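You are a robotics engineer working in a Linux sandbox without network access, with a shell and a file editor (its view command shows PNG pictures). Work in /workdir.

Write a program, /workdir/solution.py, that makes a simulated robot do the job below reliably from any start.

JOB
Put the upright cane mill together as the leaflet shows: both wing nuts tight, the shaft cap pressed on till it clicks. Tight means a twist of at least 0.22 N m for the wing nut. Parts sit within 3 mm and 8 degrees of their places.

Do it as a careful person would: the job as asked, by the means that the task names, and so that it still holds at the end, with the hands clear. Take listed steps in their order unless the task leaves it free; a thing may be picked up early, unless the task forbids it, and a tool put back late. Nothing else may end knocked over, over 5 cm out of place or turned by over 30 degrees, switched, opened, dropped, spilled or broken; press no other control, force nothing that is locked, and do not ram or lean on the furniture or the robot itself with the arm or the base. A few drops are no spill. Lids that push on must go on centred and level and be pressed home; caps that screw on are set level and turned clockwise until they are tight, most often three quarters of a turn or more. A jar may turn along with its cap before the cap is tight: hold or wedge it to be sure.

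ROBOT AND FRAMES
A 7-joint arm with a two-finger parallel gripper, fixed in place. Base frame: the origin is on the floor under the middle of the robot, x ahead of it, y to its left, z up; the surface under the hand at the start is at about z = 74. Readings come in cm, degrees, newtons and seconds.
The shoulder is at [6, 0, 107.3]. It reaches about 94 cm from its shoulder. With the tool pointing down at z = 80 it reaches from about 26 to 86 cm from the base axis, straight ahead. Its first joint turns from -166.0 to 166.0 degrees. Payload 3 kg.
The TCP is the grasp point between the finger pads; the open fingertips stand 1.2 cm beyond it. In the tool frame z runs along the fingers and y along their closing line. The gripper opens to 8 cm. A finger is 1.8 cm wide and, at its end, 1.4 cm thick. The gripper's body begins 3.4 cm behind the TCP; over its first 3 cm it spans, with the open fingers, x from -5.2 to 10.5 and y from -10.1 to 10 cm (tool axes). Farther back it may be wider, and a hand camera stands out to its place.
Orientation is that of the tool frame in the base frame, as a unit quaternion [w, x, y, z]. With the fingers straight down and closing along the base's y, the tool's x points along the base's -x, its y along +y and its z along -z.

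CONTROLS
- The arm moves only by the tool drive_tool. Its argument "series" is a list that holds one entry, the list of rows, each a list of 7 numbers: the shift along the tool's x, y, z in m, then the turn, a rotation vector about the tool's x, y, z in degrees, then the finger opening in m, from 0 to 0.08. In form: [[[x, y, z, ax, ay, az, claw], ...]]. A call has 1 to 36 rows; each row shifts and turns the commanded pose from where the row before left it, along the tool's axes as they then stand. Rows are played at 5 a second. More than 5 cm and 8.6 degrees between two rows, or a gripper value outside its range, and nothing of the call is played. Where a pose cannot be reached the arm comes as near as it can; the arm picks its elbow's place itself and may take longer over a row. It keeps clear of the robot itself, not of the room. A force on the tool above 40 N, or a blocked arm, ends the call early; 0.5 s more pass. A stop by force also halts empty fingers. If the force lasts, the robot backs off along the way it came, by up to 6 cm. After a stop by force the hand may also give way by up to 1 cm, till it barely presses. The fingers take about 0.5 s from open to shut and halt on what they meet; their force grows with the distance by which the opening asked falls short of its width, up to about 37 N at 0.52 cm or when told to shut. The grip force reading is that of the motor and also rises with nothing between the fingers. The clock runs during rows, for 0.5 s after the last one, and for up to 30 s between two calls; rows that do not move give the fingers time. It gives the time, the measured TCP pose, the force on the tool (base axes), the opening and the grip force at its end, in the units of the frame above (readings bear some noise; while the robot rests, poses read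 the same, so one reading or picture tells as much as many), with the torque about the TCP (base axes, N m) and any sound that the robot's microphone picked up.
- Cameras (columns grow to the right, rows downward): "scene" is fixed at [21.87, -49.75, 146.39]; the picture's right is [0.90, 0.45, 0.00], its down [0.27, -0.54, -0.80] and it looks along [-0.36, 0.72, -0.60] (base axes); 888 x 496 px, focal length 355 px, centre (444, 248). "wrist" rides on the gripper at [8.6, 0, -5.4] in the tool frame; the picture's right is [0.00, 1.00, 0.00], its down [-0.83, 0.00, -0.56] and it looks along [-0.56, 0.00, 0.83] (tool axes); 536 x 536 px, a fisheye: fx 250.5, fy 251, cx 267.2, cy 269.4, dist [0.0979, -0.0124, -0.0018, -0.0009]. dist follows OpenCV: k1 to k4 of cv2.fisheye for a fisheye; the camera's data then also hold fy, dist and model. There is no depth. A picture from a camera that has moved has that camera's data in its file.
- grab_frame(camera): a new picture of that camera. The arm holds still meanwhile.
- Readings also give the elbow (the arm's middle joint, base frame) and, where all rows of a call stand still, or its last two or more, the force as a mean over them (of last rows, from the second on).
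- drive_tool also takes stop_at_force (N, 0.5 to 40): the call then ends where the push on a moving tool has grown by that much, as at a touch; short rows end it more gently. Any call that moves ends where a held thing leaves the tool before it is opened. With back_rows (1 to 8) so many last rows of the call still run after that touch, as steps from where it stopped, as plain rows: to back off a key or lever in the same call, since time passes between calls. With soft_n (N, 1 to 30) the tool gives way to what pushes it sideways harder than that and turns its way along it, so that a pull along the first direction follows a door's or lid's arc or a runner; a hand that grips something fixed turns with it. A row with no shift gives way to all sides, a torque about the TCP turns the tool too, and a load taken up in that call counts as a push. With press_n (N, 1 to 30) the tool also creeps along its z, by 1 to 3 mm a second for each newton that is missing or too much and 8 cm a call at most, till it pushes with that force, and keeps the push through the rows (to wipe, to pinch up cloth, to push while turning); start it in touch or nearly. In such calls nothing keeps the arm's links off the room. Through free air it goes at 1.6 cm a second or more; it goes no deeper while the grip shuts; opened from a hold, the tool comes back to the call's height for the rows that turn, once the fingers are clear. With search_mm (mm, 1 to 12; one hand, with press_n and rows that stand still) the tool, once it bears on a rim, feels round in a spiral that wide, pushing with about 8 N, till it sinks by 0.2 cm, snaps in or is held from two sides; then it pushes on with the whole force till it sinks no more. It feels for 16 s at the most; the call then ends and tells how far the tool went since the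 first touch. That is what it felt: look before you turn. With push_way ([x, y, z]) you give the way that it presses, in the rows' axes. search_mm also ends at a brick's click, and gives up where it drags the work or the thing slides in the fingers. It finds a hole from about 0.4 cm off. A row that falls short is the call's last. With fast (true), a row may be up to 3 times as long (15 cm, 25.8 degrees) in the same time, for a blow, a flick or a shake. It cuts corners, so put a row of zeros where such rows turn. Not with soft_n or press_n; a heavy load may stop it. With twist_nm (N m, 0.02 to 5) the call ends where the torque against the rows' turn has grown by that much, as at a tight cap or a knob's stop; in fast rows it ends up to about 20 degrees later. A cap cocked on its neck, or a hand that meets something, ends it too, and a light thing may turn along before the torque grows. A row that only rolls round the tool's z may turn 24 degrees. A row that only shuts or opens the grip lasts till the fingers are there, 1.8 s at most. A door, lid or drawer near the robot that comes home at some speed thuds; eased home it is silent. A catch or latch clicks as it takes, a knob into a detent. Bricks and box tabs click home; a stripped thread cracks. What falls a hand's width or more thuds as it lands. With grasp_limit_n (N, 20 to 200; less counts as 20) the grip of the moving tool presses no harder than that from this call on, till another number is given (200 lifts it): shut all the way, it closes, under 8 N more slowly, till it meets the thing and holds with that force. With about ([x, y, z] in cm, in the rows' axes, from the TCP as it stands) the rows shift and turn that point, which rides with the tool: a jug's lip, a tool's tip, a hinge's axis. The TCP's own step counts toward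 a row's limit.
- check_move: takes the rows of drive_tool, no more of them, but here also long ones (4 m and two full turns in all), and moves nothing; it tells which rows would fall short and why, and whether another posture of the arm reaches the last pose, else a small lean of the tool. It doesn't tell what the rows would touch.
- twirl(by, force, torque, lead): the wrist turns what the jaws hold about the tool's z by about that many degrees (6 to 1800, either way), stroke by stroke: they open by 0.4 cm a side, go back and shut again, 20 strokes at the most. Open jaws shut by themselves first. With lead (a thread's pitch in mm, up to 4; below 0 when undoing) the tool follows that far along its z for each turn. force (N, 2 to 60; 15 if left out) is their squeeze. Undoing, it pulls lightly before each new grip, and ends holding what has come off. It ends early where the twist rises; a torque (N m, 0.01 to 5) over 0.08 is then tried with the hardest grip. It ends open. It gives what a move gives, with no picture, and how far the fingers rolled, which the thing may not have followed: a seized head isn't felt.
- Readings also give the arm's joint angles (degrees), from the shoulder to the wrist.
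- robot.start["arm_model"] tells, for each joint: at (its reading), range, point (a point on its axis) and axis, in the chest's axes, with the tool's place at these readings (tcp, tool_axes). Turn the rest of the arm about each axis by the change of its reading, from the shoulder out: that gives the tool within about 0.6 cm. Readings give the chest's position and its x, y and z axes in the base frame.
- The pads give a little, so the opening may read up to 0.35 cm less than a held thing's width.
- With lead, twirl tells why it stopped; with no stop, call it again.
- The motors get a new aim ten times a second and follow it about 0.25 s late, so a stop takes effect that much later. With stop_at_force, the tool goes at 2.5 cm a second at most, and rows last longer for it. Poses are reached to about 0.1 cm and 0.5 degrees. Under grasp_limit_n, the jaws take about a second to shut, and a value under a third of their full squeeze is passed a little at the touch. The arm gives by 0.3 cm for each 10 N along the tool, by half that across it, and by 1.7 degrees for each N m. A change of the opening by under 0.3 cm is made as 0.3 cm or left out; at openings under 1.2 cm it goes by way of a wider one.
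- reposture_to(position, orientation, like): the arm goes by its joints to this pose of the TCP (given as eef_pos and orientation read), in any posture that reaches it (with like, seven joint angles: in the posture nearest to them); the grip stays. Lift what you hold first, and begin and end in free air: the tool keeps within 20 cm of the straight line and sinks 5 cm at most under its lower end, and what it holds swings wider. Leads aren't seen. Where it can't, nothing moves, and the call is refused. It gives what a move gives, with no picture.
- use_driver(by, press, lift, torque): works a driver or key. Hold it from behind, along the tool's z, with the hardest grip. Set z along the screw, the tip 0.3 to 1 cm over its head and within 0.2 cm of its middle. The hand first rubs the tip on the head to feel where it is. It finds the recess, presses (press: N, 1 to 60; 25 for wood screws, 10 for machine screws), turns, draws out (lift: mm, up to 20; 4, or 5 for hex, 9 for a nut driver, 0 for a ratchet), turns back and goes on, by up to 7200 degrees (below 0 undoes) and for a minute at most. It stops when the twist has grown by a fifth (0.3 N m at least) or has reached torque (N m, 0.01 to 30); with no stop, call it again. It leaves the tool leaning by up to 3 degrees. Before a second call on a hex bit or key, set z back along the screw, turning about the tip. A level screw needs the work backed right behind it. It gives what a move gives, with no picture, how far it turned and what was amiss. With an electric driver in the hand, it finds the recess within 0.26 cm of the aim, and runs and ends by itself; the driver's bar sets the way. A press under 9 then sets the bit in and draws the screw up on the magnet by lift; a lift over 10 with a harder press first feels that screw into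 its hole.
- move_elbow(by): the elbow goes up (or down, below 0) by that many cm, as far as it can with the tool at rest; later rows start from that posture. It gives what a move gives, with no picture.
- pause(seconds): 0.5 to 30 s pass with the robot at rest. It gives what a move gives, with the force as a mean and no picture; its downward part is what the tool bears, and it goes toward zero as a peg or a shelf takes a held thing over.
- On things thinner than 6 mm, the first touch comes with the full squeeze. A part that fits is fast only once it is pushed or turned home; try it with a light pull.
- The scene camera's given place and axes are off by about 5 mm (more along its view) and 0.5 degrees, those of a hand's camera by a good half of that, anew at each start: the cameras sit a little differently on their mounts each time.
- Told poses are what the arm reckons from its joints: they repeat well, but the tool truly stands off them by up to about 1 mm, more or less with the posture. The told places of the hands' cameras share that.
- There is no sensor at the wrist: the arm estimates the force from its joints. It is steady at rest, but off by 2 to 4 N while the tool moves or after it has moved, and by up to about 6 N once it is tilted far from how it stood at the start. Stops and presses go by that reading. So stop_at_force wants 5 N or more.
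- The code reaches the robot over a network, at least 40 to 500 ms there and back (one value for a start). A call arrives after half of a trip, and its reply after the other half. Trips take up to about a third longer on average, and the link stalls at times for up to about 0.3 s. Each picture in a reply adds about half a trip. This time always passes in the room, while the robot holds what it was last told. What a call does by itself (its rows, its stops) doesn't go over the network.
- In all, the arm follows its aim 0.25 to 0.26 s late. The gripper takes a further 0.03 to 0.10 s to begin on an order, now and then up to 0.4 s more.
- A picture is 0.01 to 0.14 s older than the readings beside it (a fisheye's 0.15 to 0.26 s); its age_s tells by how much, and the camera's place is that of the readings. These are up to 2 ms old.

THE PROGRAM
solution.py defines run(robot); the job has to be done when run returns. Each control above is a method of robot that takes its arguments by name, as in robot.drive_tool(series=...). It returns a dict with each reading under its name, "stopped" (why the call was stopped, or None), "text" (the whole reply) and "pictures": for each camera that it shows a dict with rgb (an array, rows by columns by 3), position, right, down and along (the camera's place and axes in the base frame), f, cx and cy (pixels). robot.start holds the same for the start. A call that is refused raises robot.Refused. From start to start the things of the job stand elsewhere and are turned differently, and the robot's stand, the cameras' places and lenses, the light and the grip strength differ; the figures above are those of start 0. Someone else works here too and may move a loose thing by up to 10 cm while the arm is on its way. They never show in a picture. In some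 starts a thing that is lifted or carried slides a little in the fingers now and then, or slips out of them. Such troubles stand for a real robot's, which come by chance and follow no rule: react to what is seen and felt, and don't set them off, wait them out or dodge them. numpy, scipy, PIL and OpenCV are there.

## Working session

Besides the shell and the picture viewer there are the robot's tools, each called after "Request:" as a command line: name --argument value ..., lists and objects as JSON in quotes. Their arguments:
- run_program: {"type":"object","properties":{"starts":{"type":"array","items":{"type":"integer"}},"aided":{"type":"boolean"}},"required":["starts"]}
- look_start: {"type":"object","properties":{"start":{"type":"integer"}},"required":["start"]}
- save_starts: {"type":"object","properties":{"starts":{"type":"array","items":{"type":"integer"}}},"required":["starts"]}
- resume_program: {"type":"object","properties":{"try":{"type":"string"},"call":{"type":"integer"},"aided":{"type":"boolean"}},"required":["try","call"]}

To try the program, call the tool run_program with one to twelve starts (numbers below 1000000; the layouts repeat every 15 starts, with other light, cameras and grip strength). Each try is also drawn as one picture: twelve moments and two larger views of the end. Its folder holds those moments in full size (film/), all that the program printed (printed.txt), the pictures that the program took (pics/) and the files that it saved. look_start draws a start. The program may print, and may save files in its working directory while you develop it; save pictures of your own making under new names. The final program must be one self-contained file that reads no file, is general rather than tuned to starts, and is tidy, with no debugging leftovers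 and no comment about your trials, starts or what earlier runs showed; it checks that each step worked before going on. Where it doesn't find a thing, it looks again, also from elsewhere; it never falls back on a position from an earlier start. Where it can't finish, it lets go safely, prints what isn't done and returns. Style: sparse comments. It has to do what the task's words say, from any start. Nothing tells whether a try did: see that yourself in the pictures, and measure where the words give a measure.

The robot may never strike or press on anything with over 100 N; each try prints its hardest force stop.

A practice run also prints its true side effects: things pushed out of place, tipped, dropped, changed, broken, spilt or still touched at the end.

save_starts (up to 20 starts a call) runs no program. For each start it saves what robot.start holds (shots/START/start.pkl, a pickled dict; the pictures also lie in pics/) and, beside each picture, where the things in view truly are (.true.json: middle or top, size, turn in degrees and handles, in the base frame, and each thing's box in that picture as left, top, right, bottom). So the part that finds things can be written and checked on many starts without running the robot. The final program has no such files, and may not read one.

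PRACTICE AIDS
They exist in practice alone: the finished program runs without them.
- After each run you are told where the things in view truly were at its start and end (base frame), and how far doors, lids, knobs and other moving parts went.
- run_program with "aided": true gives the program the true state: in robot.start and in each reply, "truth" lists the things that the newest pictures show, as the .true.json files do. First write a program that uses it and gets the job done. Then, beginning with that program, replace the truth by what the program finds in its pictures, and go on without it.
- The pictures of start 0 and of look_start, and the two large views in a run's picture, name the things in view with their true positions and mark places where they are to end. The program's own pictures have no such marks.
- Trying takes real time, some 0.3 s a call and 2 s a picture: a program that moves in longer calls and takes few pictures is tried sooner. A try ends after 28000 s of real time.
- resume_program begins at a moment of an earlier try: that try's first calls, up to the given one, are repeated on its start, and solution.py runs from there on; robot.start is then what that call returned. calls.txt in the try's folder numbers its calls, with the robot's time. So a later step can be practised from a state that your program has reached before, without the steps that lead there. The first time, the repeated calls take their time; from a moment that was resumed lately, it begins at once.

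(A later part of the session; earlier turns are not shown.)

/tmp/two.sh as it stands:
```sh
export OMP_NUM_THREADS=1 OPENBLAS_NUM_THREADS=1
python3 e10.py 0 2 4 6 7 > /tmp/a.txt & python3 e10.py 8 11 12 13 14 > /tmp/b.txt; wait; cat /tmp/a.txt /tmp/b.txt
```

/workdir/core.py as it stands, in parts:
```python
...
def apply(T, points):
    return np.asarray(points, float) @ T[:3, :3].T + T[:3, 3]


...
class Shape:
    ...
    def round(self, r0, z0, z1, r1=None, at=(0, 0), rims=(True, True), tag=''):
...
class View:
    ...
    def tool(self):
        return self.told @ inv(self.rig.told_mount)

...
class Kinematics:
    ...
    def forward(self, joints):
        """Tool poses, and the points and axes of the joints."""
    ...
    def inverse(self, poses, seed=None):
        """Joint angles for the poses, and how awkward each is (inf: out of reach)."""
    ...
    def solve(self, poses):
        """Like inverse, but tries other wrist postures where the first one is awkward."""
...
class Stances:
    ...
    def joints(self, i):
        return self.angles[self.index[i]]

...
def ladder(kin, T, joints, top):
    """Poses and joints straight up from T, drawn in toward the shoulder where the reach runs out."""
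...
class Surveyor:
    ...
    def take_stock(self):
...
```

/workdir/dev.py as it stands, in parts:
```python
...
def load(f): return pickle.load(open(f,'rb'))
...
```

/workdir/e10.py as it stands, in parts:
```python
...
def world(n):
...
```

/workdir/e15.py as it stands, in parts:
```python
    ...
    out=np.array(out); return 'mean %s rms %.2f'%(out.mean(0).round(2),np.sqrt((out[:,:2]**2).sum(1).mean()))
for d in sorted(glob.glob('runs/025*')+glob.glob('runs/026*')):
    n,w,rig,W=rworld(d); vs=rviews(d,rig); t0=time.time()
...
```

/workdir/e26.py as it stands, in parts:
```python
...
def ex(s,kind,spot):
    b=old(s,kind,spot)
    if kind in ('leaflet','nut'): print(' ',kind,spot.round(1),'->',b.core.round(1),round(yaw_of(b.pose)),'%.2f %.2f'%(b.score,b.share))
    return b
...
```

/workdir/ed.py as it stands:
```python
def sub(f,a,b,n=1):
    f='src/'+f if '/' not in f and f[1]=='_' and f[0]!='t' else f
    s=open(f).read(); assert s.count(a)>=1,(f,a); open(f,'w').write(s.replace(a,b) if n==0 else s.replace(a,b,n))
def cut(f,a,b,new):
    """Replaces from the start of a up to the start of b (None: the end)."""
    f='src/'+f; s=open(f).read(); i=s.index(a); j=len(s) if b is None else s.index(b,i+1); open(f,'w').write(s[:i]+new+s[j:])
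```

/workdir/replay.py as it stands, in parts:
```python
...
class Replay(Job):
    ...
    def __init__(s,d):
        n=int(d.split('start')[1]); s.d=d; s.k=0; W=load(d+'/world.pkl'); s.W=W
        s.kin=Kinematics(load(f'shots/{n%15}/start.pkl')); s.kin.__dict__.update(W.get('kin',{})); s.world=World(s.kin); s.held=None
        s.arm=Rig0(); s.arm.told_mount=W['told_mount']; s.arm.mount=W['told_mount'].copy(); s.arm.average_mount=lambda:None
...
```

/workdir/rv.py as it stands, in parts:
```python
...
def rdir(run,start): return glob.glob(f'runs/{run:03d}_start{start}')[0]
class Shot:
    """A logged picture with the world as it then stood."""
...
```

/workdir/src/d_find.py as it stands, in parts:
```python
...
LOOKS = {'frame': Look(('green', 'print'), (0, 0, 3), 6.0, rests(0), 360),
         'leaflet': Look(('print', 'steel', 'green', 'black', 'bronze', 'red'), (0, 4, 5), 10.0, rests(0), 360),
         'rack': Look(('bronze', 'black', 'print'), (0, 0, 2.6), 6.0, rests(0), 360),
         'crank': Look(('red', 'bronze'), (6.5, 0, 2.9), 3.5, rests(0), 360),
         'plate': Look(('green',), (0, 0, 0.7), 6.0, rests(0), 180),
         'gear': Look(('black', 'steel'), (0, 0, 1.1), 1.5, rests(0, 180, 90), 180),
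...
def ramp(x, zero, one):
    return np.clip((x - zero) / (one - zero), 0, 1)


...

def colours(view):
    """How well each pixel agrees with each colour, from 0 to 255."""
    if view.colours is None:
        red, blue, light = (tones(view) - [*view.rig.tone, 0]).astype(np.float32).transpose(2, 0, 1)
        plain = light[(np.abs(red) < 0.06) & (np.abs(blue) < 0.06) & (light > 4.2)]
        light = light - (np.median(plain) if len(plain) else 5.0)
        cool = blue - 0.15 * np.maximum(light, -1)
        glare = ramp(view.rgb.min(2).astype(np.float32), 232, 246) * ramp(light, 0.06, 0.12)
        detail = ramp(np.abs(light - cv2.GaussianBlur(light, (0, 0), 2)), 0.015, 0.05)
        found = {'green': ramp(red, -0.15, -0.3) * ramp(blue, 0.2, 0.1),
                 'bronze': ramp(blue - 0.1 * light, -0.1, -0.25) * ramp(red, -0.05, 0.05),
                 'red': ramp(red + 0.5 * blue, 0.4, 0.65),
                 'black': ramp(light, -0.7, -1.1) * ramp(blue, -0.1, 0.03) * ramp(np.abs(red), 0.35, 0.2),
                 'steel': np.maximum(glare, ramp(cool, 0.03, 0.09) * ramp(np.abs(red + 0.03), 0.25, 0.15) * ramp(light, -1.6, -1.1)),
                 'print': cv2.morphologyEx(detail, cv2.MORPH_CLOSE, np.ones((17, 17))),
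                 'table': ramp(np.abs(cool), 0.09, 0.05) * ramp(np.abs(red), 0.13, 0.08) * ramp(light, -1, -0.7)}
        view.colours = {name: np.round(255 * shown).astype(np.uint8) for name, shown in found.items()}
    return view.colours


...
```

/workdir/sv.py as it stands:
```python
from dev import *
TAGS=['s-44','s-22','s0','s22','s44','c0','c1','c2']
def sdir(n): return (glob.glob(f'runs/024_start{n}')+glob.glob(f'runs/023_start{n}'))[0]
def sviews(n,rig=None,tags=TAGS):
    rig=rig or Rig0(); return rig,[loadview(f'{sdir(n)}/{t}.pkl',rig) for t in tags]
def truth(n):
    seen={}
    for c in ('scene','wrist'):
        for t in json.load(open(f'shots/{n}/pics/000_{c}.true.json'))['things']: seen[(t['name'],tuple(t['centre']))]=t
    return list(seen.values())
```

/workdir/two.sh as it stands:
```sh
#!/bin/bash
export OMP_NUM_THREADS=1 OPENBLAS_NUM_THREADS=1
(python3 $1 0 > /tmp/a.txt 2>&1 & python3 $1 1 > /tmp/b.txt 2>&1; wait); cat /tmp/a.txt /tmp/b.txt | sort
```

View /workdir/v/a.png

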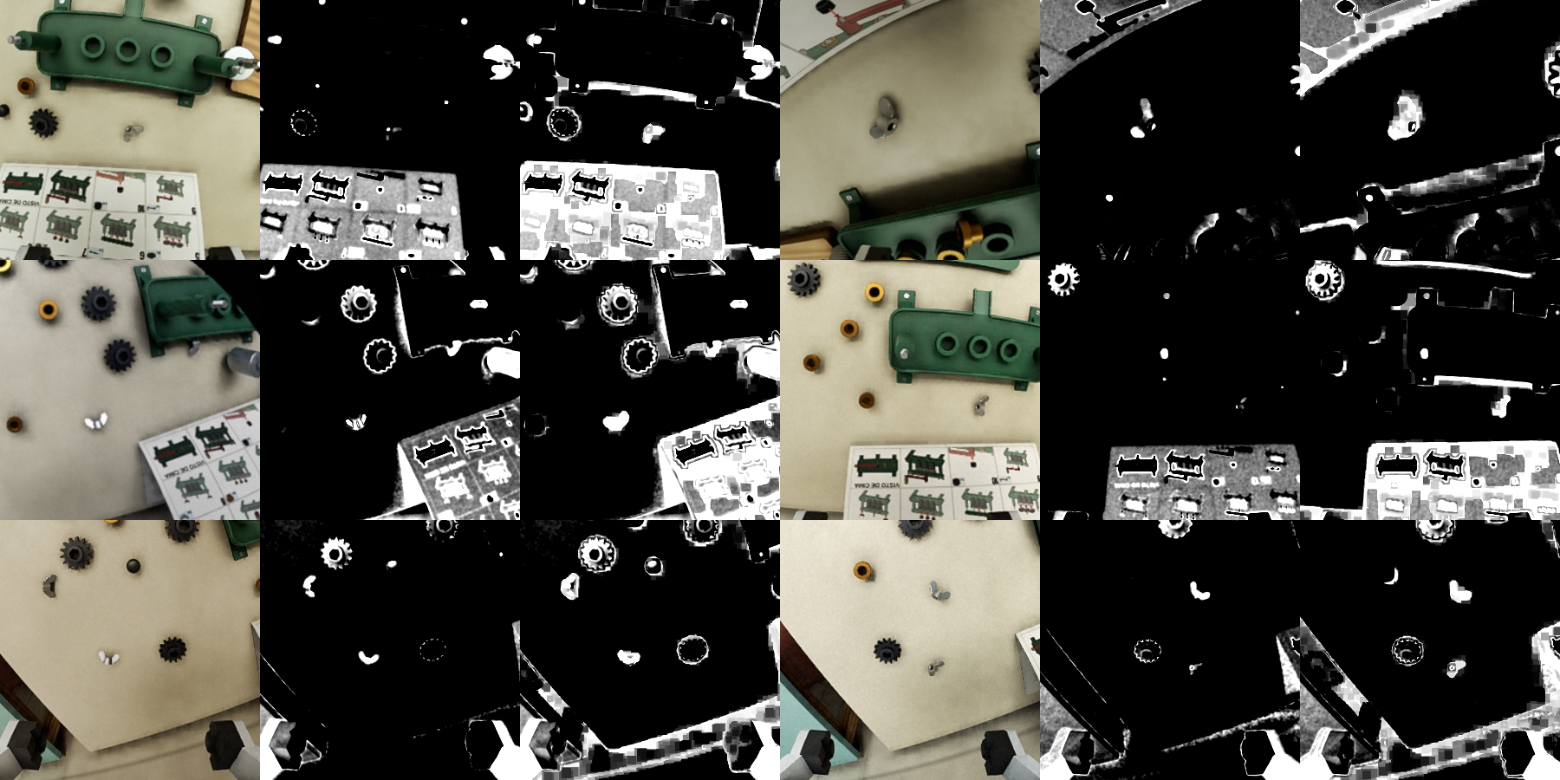

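```bash
cd /workdir; python3 - <<'EOF'
from ed import *
cut('d_find.py',"        glare = ","        view.colours = {","""        detail = ramp(np.abs(light - cv2.GaussianBlur(light, (0, 0), 1.6)), 0.015, 0.04)
        found = {'green': ramp(red, -0.15, -0.3) * ramp(blue, 0.2, 0.1),
                 'bronze': ramp(blue - 0.1 * light, -0.1, -0.25) * ramp(red, -0.05, 0.05),
                 'red': ramp(red + 0.5 * blue, 0.4, 0.65),
                 'black': ramp(light, -0.7, -1.1) * ramp(blue, -0.1, 0.03) * ramp(np.abs(red), 0.35, 0.2)}
        dull = 1 - cv2.dilate(np.max([*found.values(), ramp(light, -0.7, -1)], 0), np.ones((7, 7)))
        mirroring = 0.8 * dull * cv2.erode(closed(detail, 7), np.ones((3, 3)))
        found['steel'] = np.maximum(mirroring, ramp(cool, 0.03, 0.09) * ramp(np.abs(red + 0.03), 0.25, 0.15) * ramp(light, -1.6, -1.1))
        found['table'] = ramp(np.abs(cool), 0.09, 0.05) * ramp(np.abs(red), 0.13, 0.08) * ramp(light, -1, -0.7)
        found['print'] = closed(detail, 17)
""")
sub('d_find.py',"def colours(view):",'''def closed(image, pixels):
    return cv2.morphologyEx(image, cv2.MORPH_CLOSE, np.ones((pixels, pixels)))


def colours(view):''')
EOF
./mk.sh
cat > e27.py <<'EOF'
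# first-pass regression over all logged surveys
from replay import *
import sys
cv2.setNumThreads(1)
class P(Replay):
    def make_sure(s,kinds,views,inspected): raise StopIteration
ds=sorted(d[:-10] for d in glob.glob('runs/*/world.pkl') if not d.startswith(('runs/025','runs/028')))
best={int(d.split('start')[1])%15:d for d in ds if not d.endswith(('031_start68','031_start74','031_start73','029_start38'))}
if len(sys.argv)>2: ds=[rdir(*map(int,a.split(':'))) for a in sys.argv[1:]]
else: ds=ds[int(sys.argv[1])::2]
for d in ds:
    j=P(d); n=int(d.split('start')[1])%15; ref=[(k,apply(T,LOOKS[k].core)) for k,T,_,_ in load(best[n]+'/world.pkl')['things'] if k!='nut']
    ref+=[('nut',np.array(t['centre'])) for t in truth(n) if 'nut' in t['name']]
    try: j.take_stock()
    except StopIteration: pass
    out=[]
    for k,c in ref:
        t=min((t for t in j.world.things if t.kind==k),key=lambda t:np.linalg.norm(t.core-c),default=None)
        e=np.linalg.norm(t.core-c) if t else 99
        if k in('leaflet','nut') or e>0.6 or not t.sure: out.append('%s %.1f/%.2f'%(k[:4],e,t.score if t else 0)+('!!' if e>1.5 else ''))
    print(d[5:].replace('_start',':'),' '.join(out),flush=True)
EOF
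./two.sh e27.py
```

```text
026:10 leaf 0.3/1.31 shor 0.4/1.35 nut 0.4/1.32 nut 0.3/1.34
026:14 fram 0.2/1.03 leaf 0.1/1.31 shor 15.7/1.08!! long 15.9/1.31!! nut 0.3/1.17 nut 0.2/1.27
026:2 fram 0.1/0.94 leaf 0.0/1.22 shor 0.3/1.10 long 0.1/1.40 nut 0.1/1.67 nut 0.2/1.59
026:7 leaf 0.2/1.48 shor 0.4/1.50 nut 0.1/1.56 nut 0.1/1.37
026:8 fram 0.0/1.00 leaf 0.2/1.19 nut 0.2/1.11 nut 0.2/1.62
027:15 leaf 0.1/1.40 shor 0.1/1.32 nut 0.2/1.08 nut 0.1/1.39
027:20 leaf 0.2/1.25 shor 0.3/1.27 nut 0.1/1.54 nut 0.1/1.38
027:24 fram 0.3/0.90 leaf 0.5/1.26 cap 0.3/1.01 nut 14.0/1.44!! nut 0.3/1.44
027:26 nut 0.2/1.46 nut 0.2/1.21
029:31 leaf 0.0/1.34 long 0.4/1.34 nut 0.2/1.31 nut 0.2/1.52
029:32 fram 0.2/0.97 leaf 0.2/1.15 long 0.3/1.29 nut 0.1/1.47 nut 0.2/1.42
029:33 leaf 0.0/1.32 long 0.0/1.31 nut 0.2/1.44 nut 0.1/1.49
029:35 leaf 0.0/1.29 nut 0.1/1.52 nut 0.2/1.46
029:38 leaf 0.1/1.29 nut 0.1/1.21 nut 0.3/1.51
029:43 leaf 0.3/1.20 long 1.2/1.05 nut 0.1/1.64 nut 0.0/1.32
030:45 leaf 0.1/1.37 shor 0.2/1.23 nut 0.1/1.28 nut 0.1/1.55
030:47 fram 0.4/0.87 leaf 0.5/1.13 gear 0.6/1.15 cap 0.3/1.00 long 0.5/1.16 nut 0.4/1.44 nut 0.4/1.35
030:49 leaf 0.0/1.36 nut 0.1/1.38 nut 0.1/1.36
030:52 leaf 0.0/1.45 shor 0.2/1.48 nut 0.1/1.58 nut 0.1/1.36
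030:53 fram 0.1/0.98 leaf 0.1/1.26 nut 0.1/1.10 nut 0.2/1.52
030:55 leaf 0.2/1.32 shor 0.3/1.32 nut 0.4/1.27 nut 0.1/1.26
030:58 leaf 0.0/1.24 long 2.2/0.99!! nut 0.2/1.59 nut 0.1/1.36
030:59 fram 0.1/1.02 leaf 0.0/1.34 long 0.1/1.44 nut 0.2/1.20 nut 0.2/1.29
031:60 fram 0.1/1.00 leaf 0.0/1.36 shor 1.0/1.13 nut 0.3/1.25 nut 0.1/1.51
031:62 leaf 0.0/1.20 long 0.1/1.38 nut 0.1/1.57 nut 0.1/1.45
031:64 fram 0.1/1.00 leaf 0.0/1.23 cap 0.2/1.02 nut 0.1/1.32 nut 0.1/1.33
031:67 leaf 0.0/1.46 shor 0.3/1.50 nut 0.1/1.52 nut 0.1/1.34
031:68 leaf 0.1/1.28 nut 0.1/1.05 nut 0.3/1.53
031:70 leaf 0.0/1.37 shor 0.1/1.48 nut 0.0/1.46 nut 0.1/1.23
031:73 leaf 0.0/1.25 long 1.4/1.05 nut 0.2/1.59 nut 0.1/1.51
031:74 leaf 0.1/1.38 long 1.4/0.96 nut 10.7/1.20!! nut 0.1/1.10
```

```bash
cd /workdir; sed -i "s/if kind in ('leaflet','nut')/if kind in ('nut',)/" e26.py; python3 e26.py 31:74 27:24; python3 -c "
from sv import *
print([(t['name'],t['centre']) for t in truth(9) if 'nut' in t['name']])"; sed -n '/def make_frame/,/^def make_rack/p' src/b_shapes.py; sed -n 1,128p src/b_shapes.py | sed -n '/def make_bush/,/def make_frame/p'
```

```text
31:74
  nut [69.7 19.2 74. ] -> [70.2 19.8 74.7] 67 1.10 0.49
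  nut [49.  58.2 74. ] -> [49.2 58.6 74.7] -176 1.02 0.46
  nut [41.5 48.9 74. ] -> [40.9 48.8 74.7] -62 0.50 0.00
  nut [44.3 33.3 74. ] -> [44.6 33.6 74.8] -173 0.42 0.29
  nut [41.7 53.2 74. ] -> [40.6 52.4 74.7] 3 1.20 0.87
27:24
  nut [ 87.1 -20.   74. ] -> [ 87.4 -20.3  74.7] -100 1.44 0.59
  nut [ 73.  -24.4  74. ] -> [ 73.6 -23.7  74.7] 47 0.99 0.48
  nut [77.  22.4 74. ] -> [77.2 23.1 74.7] -102 1.03 0.61
  nut [65.1  7.1 74. ] -> [65.3  7.1 74.7] 151 0.33 0.32
  nut [ 44.9 -44.6  74. ] -> [ 44.5 -44.8  74.7] -2 0.53 0.20
[('wing nut', [73.8, -23.5, 74.7]), ('wing nut', [87.5, -20.0, 74.7])]
def make_frame():
    """x runs to the right as seen from the spout, which lies on the -y side."""
    s = Shape(0.3, 0.6)
    tray = rounded_box(13.4, 5.0, 2.0)
    for sign in (-1, 1):
        s.body(cuboid((-12, 12), (4.7 * sign, 4.95 * sign), (2, TRAY_Z + 0.75)))
        s.body(cuboid((13.05 * sign, 13.35 * sign), (-3.5, 3.5), (2, TRAY_Z + 0.75)))
        s.body(np.vstack([cuboid((9.8 * sign, 12.6 * sign), (-8.8, 8.8), (0, 0.4)),
                          cuboid((10.2 * sign, 12.2 * sign), (-4.5, 4.5), (2.6,))]))
    s.body(cuboid((-1.4, 1.4), (-9.0, -4.5), (2.2, 4.0)))
    s.body(np.vstack([np.c_[tray, np.full(len(tray), z)] for z in (2.0, TRAY_Z)]))
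    s.outline(tray, TRAY_Z + 0.8, tag='tray')
    for x in (-PITCH, 0, PITCH):
        s.round(1.79, TRAY_Z, BOSS_Z, at=(x, 0), rims=(False, True), tag=f'boss{x}')
        s.circle(1.075, BOSS_Z - 0.03, at=(x, 0), tag=f'bore{x}')
    for x in (-POST_X, POST_X):
        s.round(1.3, TRAY_Z, POST_Z, 1.1, at=(x, 0), rims=(False, True), tag=f'post{x}')
        s.round(0.39, POST_Z, STUD_Z - 0.15, at=(x, 0), rims=(False, False), tag=f'stud{x}')
        s.round(0.39, STUD_Z - 0.15, STUD_Z, 0.3, at=(x, 0), rims=(False, True), tag=f'studtip{x}')
    return s


def make_bush():
    s = Shape()
    s.round(1.0, 0.06, 1.4, rims=(True, False), tag='barrel')
    s.round(1.48, 1.4, 2.18, tag='flange')
    s.circle(0.78, 2.2, tag='bore')
    return s


def make_gear():
    s = Shape()
    tooth = np.array([[2.1, -0.27], [2.5, -0.23], [2.85, -0.07], [2.85, 0.07], [2.5, 0.23], [2.1, 0.27]])
    teeth = [apply(rz(k * 360 / TEETH), np.c_[tooth, np.zeros(6)]) for k in range(TEETH)]
    s.prism(np.vstack(teeth), 0, 1.2, solid=False, uprights=False, tag='teeth')
    s.body(np.vstack([ring(2.12, 20), ring(2.12, 20, 1.2)]))
    for t in teeth:
        s.body(np.vstack([t, t + UP * 1.2]))
    s.round(1.35, 1.2, 2.2, rims=(False, True), tag='hub')
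    s.outline(hexagon(1.7), 2.2, walls=False, tag='hex')
    return s


def make_roller(long):
    s = Shape(0.2)
    s.round(0.69, 0.1, 2.0, rims=(False, False), tag='stub')
    s.round(2.43, 2.05, 7.83, tag='drum')
    s.prism(hexagon(1.55), 7.85, 9.8, tag='hex')
    if long:
        s.round(0.69, 9.8, 12.4, rims=(False, True), tag='journal')
        s.prism(hexagon(1.1), 12.5, 15.5, tag='drive')
        s.round(0.4, 15.5, 17.05, rims=(False, False), tag='tip')
        s.round(0.4, 17.05, 17.2, 0.27, rims=(False, True), tag='tipend')
    else:
        s.round(0.69, 9.8, 12.9, rims=(False, False), tag='journal')
        s.round(0.69, 12.9, 13.1, 0.53, rims=(False, True), tag='tipend')
    return s


def make_plate():
    s = Shape(0.3)
    s.prism(rounded_box(13.5, 2.32, 2.1), 0, 1.4, uprights=False, tag='plate')
    for z, up in ((0, -1), (1.4, 1)):
        for x, radius in ((-POST_X, 0.47), (-PITCH, 1.09), (0, 1.09), (PITCH, 1.09), (POST_X, 0.47)):
            s.circle(radius, z, (0, up), (0, up), (x, 0), f'hole{x}')
    return s


def make_nut():
    s = Shape(0.12)
    s.round(0.95, 0, 1.3, 0.73, tag='body')
    s.circle(0.48, 0, (0, -1), (0, -1), tag='bore')
    wing = np.array([[0.85, 0.3], [1.33, 0.38], [2.18, 1.5], [2.15, 2.05], [1.85, 2.38], [1.3, 2.3], [0.68, 1.25]])
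    for turn in (0, 180):
        s.prism(wing, -0.17, 0.17, rz(turn) @ rx(90), uprights=False, tag='wing')
    return s


def make_cap():
    s = Shape()
    s.round(1.1, 0.03, 1.2, rims=(True, False), tag='side')
    s.round(1.1, 1.2, 1.45, 1.16, rims=(False, False), tag='bead')
    s.round(1.16, 1.45, 1.92, 0.92, rims=(False, True), tag='crown')
    return s


def make_crank():
    """The hub's foot is the origin; the arm runs along x."""
    s = Shape(0.25)
    s.round(1.28, 0, 3.35, tag='hub')
    s.outline(hexagon(1.12), 3.38, walls=False, tag='hex')
    s.prism([(0.5, -0.87), (15.4, -0.87), (15.4, 0.87), (0.5, 0.87)], 2.45, 3.35, uprights=False, tag='arm')
    s.round(1.2, 4.6, 8.6, at=(14.75, 0), rims=(False, False), tag='handle')
    s.body(np.vstack([ring(0.8, 12, 3.35), ring(1.15, 12, 4.6), ring(1.15, 12, 8.6), ring(0.9, 12, 9.6)]) + [14.75, 0, 0])
    return s


def make_rack():
def make_bush():
    s = Shape()
    s.round(1.0, 0.06, 1.4, rims=(True, False), tag='barrel')
    s.round(1.48, 1.4, 2.18, tag='flange')
    s.circle(0.78, 2.2, tag='bore')
    return s


def make_gear():
    s = Shape()
    tooth = np.array([[2.1, -0.27], [2.5, -0.23], [2.85, -0.07], [2.85, 0.07], [2.5, 0.23], [2.1, 0.27]])
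    teeth = [apply(rz(k * 360 / TEETH), np.c_[tooth, np.zeros(6)]) for k in range(TEETH)]
    s.prism(np.vstack(teeth), 0, 1.2, solid=False, uprights=False, tag='teeth')
    s.body(np.vstack([ring(2.12, 20), ring(2.12, 20, 1.2)]))
    for t in teeth:
        s.body(np.vstack([t, t + UP * 1.2]))
    s.round(1.35, 1.2, 2.2, rims=(False, True), tag='hub')
    s.outline(hexagon(1.7), 2.2, walls=False, tag='hex')
    return s


def make_roller(long):
    s = Shape(0.2)
    s.round(0.69, 0.1, 2.0, rims=(False, False), tag='stub')
    s.round(2.43, 2.05, 7.83, tag='drum')
    s.prism(hexagon(1.55), 7.85, 9.8, tag='hex')
    if long:
        s.round(0.69, 9.8, 12.4, rims=(False, True), tag='journal')
        s.prism(hexagon(1.1), 12.5, 15.5, tag='drive')
        s.round(0.4, 15.5, 17.05, rims=(False, False), tag='tip')
        s.round(0.4, 17.05, 17.2, 0.27, rims=(False, True), tag='tipend')
    else:
        s.round(0.69, 9.8, 12.9, rims=(False, False), tag='journal')
        s.round(0.69, 12.9, 13.1, 0.53, rims=(False, True), tag='tipend')
    return s


def make_plate():
    s = Shape(0.3)
    s.prism(rounded_box(13.5, 2.32, 2.1), 0, 1.4, uprights=False, tag='plate')
    for z, up in ((0, -1), (1.4, 1)):
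        for x, radius in ((-POST_X, 0.47), (-PITCH, 1.09), (0, 1.09), (PITCH, 1.09), (POST_X, 0.47)):
            s.circle(radius, z, (0, up), (0, up), (x, 0), f'hole{x}')
    return s


def make_nut():
    s = Shape(0.12)
    s.round(0.95, 0, 1.3, 0.73, tag='body')
    s.circle(0.48, 0, (0, -1), (0, -1), tag='bore')
    wing = np.array([[0.85, 0.3], [1.33, 0.38], [2.18, 1.5], [2.15, 2.05], [1.85, 2.38], [1.3, 2.3], [0.68, 1.25]])
    for turn in (0, 180):
        s.prism(wing, -0.17, 0.17, rz(turn) @ rx(90), uprights=False, tag='wing')
    return s


def make_cap():
    s = Shape()
    s.round(1.1, 0.03, 1.2, rims=(True, False), tag='side')
    s.round(1.1, 1.2, 1.45, 1.16, rims=(False, False), tag='bead')
    s.round(1.16, 1.45, 1.92, 0.92, rims=(False, True), tag='crown')
    return s


def make_crank():
    """The hub's foot is the origin; the arm runs along x."""
    s = Shape(0.25)
    s.round(1.28, 0, 3.35, tag='hub')
    s.outline(hexagon(1.12), 3.38, walls=False, tag='hex')
    s.prism([(0.5, -0.87), (15.4, -0.87), (15.4, 0.87), (0.5, 0.87)], 2.45, 3.35, uprights=False, tag='arm')
    s.round(1.2, 4.6, 8.6, at=(14.75, 0), rims=(False, False), tag='handle')
    s.body(np.vstack([ring(0.8, 12, 3.35), ring(1.15, 12, 4.6), ring(1.15, 12, 8.6), ring(0.9, 12, 9.6)]) + [14.75, 0, 0])
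    return s


def make_rack():
    s = Shape(0.5, 0.8)
    s.prism([(-12, -10), (12, -10), (12, 10), (-12, 10)], 0, RACK_Z, uprights=False, tag='board')
    s.body(cuboid((3.2, 5.4), (-8.4, -3.0), (RACK_Z, 5.0)))
    for x in (-8, 0, 8):
        s.circle(0.8, RACK_Z, at=(x, 5), tag='hole')
    return s
```

```bash
cd /workdir; cat > e29.py <<'EOF'
from rv import *
np.set_printoptions(precision=1,suppress=True,linewidth=200)
s=Shot(rdir(31,73),104); k=s.kin; print(k.limits.T); print(s.joints, s.view.tool[:3,3], s.view.tool[:3,2].round(2))
for T,q in ladder(k,s.view.tool,s.joints,130): print(T[:3,3],q)
print(k.solve(s.view.tool[None])); print(k.inverse([s.view.tool],s.joints))
print(k.forward(s.joints[None])[1][0])
EOF
python3 e29.py; tail -4 runs/031_start73/calls.txt | cut -c1-200; grep -h 'travel' runs/03[01]_*/log.txt | awk '{gsub(/[][]/," "); d=$7-$15; if (d<0) d=-d; e=$8-$16; if(e<0)e=-e; if (d>60||e>30||$8<10||$19>0.5) print}' | cut -c1-130 | head -30
```

```text
[[-164.  -99. -164.    6. -164.  -33. -209.]
 [ 164.   99.  164.  174.  164.  179.  119.]]
[-68.7  51.6  69.9 149.2   0.3 -32.7 -60.5] [61.2  7.  92.7] [ 0.7  0.5 -0.5]
[61.2  7.  92.7] [-68.7  51.6  69.9 149.2   0.3 -32.7 -60.5]
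(array([[   4.5,    9. ,    0.3,  137. ,  131.2,   31. , -151.5]]), array([0.]))
(array([[-58.7,  38.8,  54. , 147.7, -24.9, -29. , -30. ]]), array([inf]))
[[  6.    0.  107.3]
 [  6.    0.  107.3]
 [ 15.  -23.1 126.9]
 [ 22.8 -21.9 124.7]
 [ 40.1   2.9  99.6]
 [ 40.1   2.9  99.6]
 [ 53.9   2.5  97.9]]
384 784.5 s drive_tool
385 786.6 s drive_tool
386 788.8 s drive_tool
387 790.9 s drive_tool
 260     travel    53.   28.  -14.  138.   35.    6. -194.  for    35.   26.   -3.  140.   -6.    3. -162.  off 0.17 0.2 
 457     travel    41.   56.  -34.   97.  -28.    5. -102.  for   17.  50.  -6.  91. -73.  19. -76.  off 0.05 0.3 
 321     travel   -54.   78.   95.  108.  -60.  102. -123.  for    14.   15.    0.  113.    5.   72. -168.  off 0.17 0.2 
 338     travel   -65.   81.   93.  139.  -82.   85. -119.  for    24.    2.   -0.  146.   -0.   32. -169.  off 0.03 0.2 
 356     travel  -57.  58.  89. 122. -62.  73. -64.  for    20.    8.    0.  127.    0.   45. -104.  off 0.04 0.4 
 427     travel  -85.  58.  50. 101. -56.  44. -10.  for  -40.  41.   1. 105.   8.  30. -47.  off 0.16 0.3 
 477     travel   61.  51. -44. 114. -36.  -2. -88.  for   20.  40.   0. 107. -91.  23. -58.  off 0.15 0.1 
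 505     travel   56.  63.  -6.  28.  13. 129.  11.  for   54.  63.   1.  30.   7. 127.  12.  off 0.72 0.5 
 448     travel  -30.  64. -16.  27.  21. 130.  10.  for  -35.  64.   3.  30.   6. 128.  14.  off 1.08 0.3 
 689     travel   -29.   54.   87.  111.  -56.   76. -134.  for    41.   12.   -0.  114.   -0.   54. -169.  off 0.68 0.9 
 858     travel  -28.  72.  54.  85. -32.  39. -66.  for    14.   53.    1.   84.   44.   43. -106.  off 0.10 0.2 
 321     travel   27.  62.  31.  51. -15.  57. -41.  for   41.  59.   0.  49.  16.  58. -52.  off 0.54 0.2 
1184     travel    11.   89.   88.  122. -145.  139.  119.  for  142.  60. -73. 122. -21.  38. 110.  off 0.06 0.6 
1212     travel   -8.  82.  98. 109. -80.  95.  12.  for   59.  15.   0. 115.  -0.  50. -30.  off 0.04 0.3 
1360     travel   32.  70.  74. 102. -73.  91.   2.  for   90.  33.  -0. 107. -14.  57. -28.  off 0.04 0.3 
1373     travel  -23.  64.  95. 112. -79.  98. -46.  for   47.  10.  -0. 117. -24.  56. -74.  off 0.14 0.4 
 192     travel   -97.   52.   70.  139.  -66.   57. -135.  for   -20.   17.    0.  144.    0.   29. -179.  off 0.09 0.3 
 334     travel  -7. 50. 15. 88. 34. 46. 69.  for   4. 50.  0. 87. 48. 50. 62.  off 0.79 1.0 
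 340     travel   4. 32. 10. 86. -7. 62. 46.  for  12. 33.  0. 82.  0. 65. 42.  off 0.99 0.9 
 760     travel  -73.  53.  78. 150.  10. -31. -68.  for     5.    6.    0.  138.  129.   30. -147.  off 0.18 0.3 
1093     travel   65.  20.  19. 150.  21.   5. 107.  for   85.  19.   3. 148.  45.   9.  89.  off 0.05 0.3 
```

```bash
cd /workdir; grep -B9 -A12 TROUBLE runs/031_start64/log.txt | grep -v 'travel\|stroke' | cut -c1-170; echo; grep -B22 -A14 'TROUBLE a nut' runs/031_start70/log.txt | grep -v 'travel\|stroke' | cut -c1-170; grep -c stuck runs/031*/log.txt | tr '\n' ' '
```

```text
 167   grip 2.92 for 2.96 off [-0.   -0.04 -0.06]
 175   in hand [ 0.02 -0.    0.01] [-0.04 -1.85 -0.  ] 0.39/0.40 w 2.92 view 26
 175   aim frame [-0.03 -0.06] dz 0.00 share 0.45
 183   lowered [-0.01  0.05  0.03] F [1.8 2.9 2.8] 
 186   confirm [ 0.02 -0.01  0.  ] 0.0 0.41  view 27
 186 fetch nut from [33.6 38.4 74.7]
 198   seen nut moved [-0.06  0.04  0.  ] turn [-0.    0.    0.74] share 0.44 colour 0.95
 198 TROUBLE there is no way to get at the nut | None
 200 drag nut from [33.6 38.4 74.7]
 217   seen nut moved [ 0.06 -0.06  0.  ] turn [-0.  -0.  -1.2] share 0.51 colour 0.88
 225   pressed [0.   0.01 0.04] F [-1.9 -0.9  6.3] way [-5.54  2.3   0.  ] tilt 0
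 229   dragged [-5.31  2.38 -0.29] F [ 5.8 -3.1  9.7] None
 231 looking for the nut near [30.9 39.5 74.7]
 243   16.0 (array([29.4, 40.5, 74.8]), 97, '1.22 0.42')
 252   close (array([29.4, 40.4, 74.8]), 97, '1.28 0.41')
--
 660 mount nut from [51.  27.  74.8]
 665   seen nut moved [0.02 0.02 0.  ] turn [ 0.    0.   -0.58] share 0.39 colour 0.98
 665   plan cost 0.4 tilt 38>59 [ 17.  38.   5. 116.  42.  52.  33.]
 667   close [0. 0. 0.] [-0.   0.  -0.1] 0.39 view 82
 670   grip 4.19 for 4.30 off [-0.02  0.01 -0.01]
 682   in hand [ 0.03 -0.01  0.04] [ 0.05 -3.25  1.57] 0.42/0.39 w 4.19 view 83
 682   aim frame [ 0.04 -0.02] dz -0.01 share 0.49
 685 TROUBLE the nut slipped out | stopped in row 4: the force on the tool changed by as much as was asked; the commanded pose now lies on the row's line, as far along as
 685   lost view 84
 685 looking for the nut near [50.6 38.8 93.2]
 695   16.0 (array([49.2, 38.5, 92.1]), 0, '1.14 0.48')
 695 mount nut from [49.2 38.5 92.1]
 706   seen nut moved [-0.02 -0.04  0.  ] turn [0.   0.   0.88] share 0.41 colour 0.80
 706   plan cost 0.0 tilt 0>0 [ 42.  15.  -0. 120.  -0.  44. -62.]
 708   close [-0.   -0.01  0.  ] [0.   0.   0.04] 0.44 view 88
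 715   grip 4.28 for 4.30 off [-0.01 -0.01 -0.04]
 718   lowered [-0. -0. -0.] F [-0.4 -1.  -3.2] 

 839   lowered [ 0.04 -0.08 -0.11] F [3.6 1.3 0.7] 
 842   confirm [-0.07 -0.04 -0.  ] 0.0 0.60  view 106
 842 mount nut from [75.1 10.1 74.8]
 853   seen nut moved [ 0.2  -0.18  0.  ] turn [0.  0.  3.7] share 0.28 colour 0.27
 853 looking for the nut near [75.1 10.1 74.8]
 863   16.0 None
 863   32.0 None
 885   200.0 (array([74.9, 10.1, 74.8]), 97, '0.81 0.40')
 904   close (array([75.2, 10.1, 74.8]), 97, '0.91 0.39')
 904   200.0 None
 904 TROUBLE a nut is nowhere in sight | None
 912 mount nut from [86.1 24.6 74.7]
 918   seen nut moved [ 0.08 -0.02  0.  ] turn [ 0.   -0.   -0.75] share 0.63 colour 0.53
 918   plan cost 1.0 tilt 31>86 [  20.   70.   -5.   65.  -10.   15. -156.]
 920   close [-0.01 -0.03  0.  ] [ 0.   -0.    0.05] 0.59 view 120
 926   grip 4.25 for 4.30 off [-0.    0.05 -0.02]
 934   in hand [ 0.05  0.02 -0.05] [-0.03 -2.42 -0.91] 0.57/0.59 w 4.25 view 121
 934   aim frame [ 0.1  -0.06] dz 0.01 share 0.61
 940   lowered [-0.01  0.07  0.09] F [-1.2  1.4  2.9] 
 944   confirm [0.05 0.   0.01] 0.4 0.43  view 122
 944 tighten nut from [52.8 34.9 92.1]
 950   nut [-0.03  0.01] 6.1 0.33 j7 -29.8 view 123
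runs/031_start60/log.txt:0 runs/031_start62/log.txt:3 runs/031_start64/log.txt:0 runs/031_start67/log.txt:0 runs/031_start68/log.txt:0 runs/031_start70/log.txt:4 runs/031_start73/log.txt:0 runs/031_start74/log.txt:1 
```

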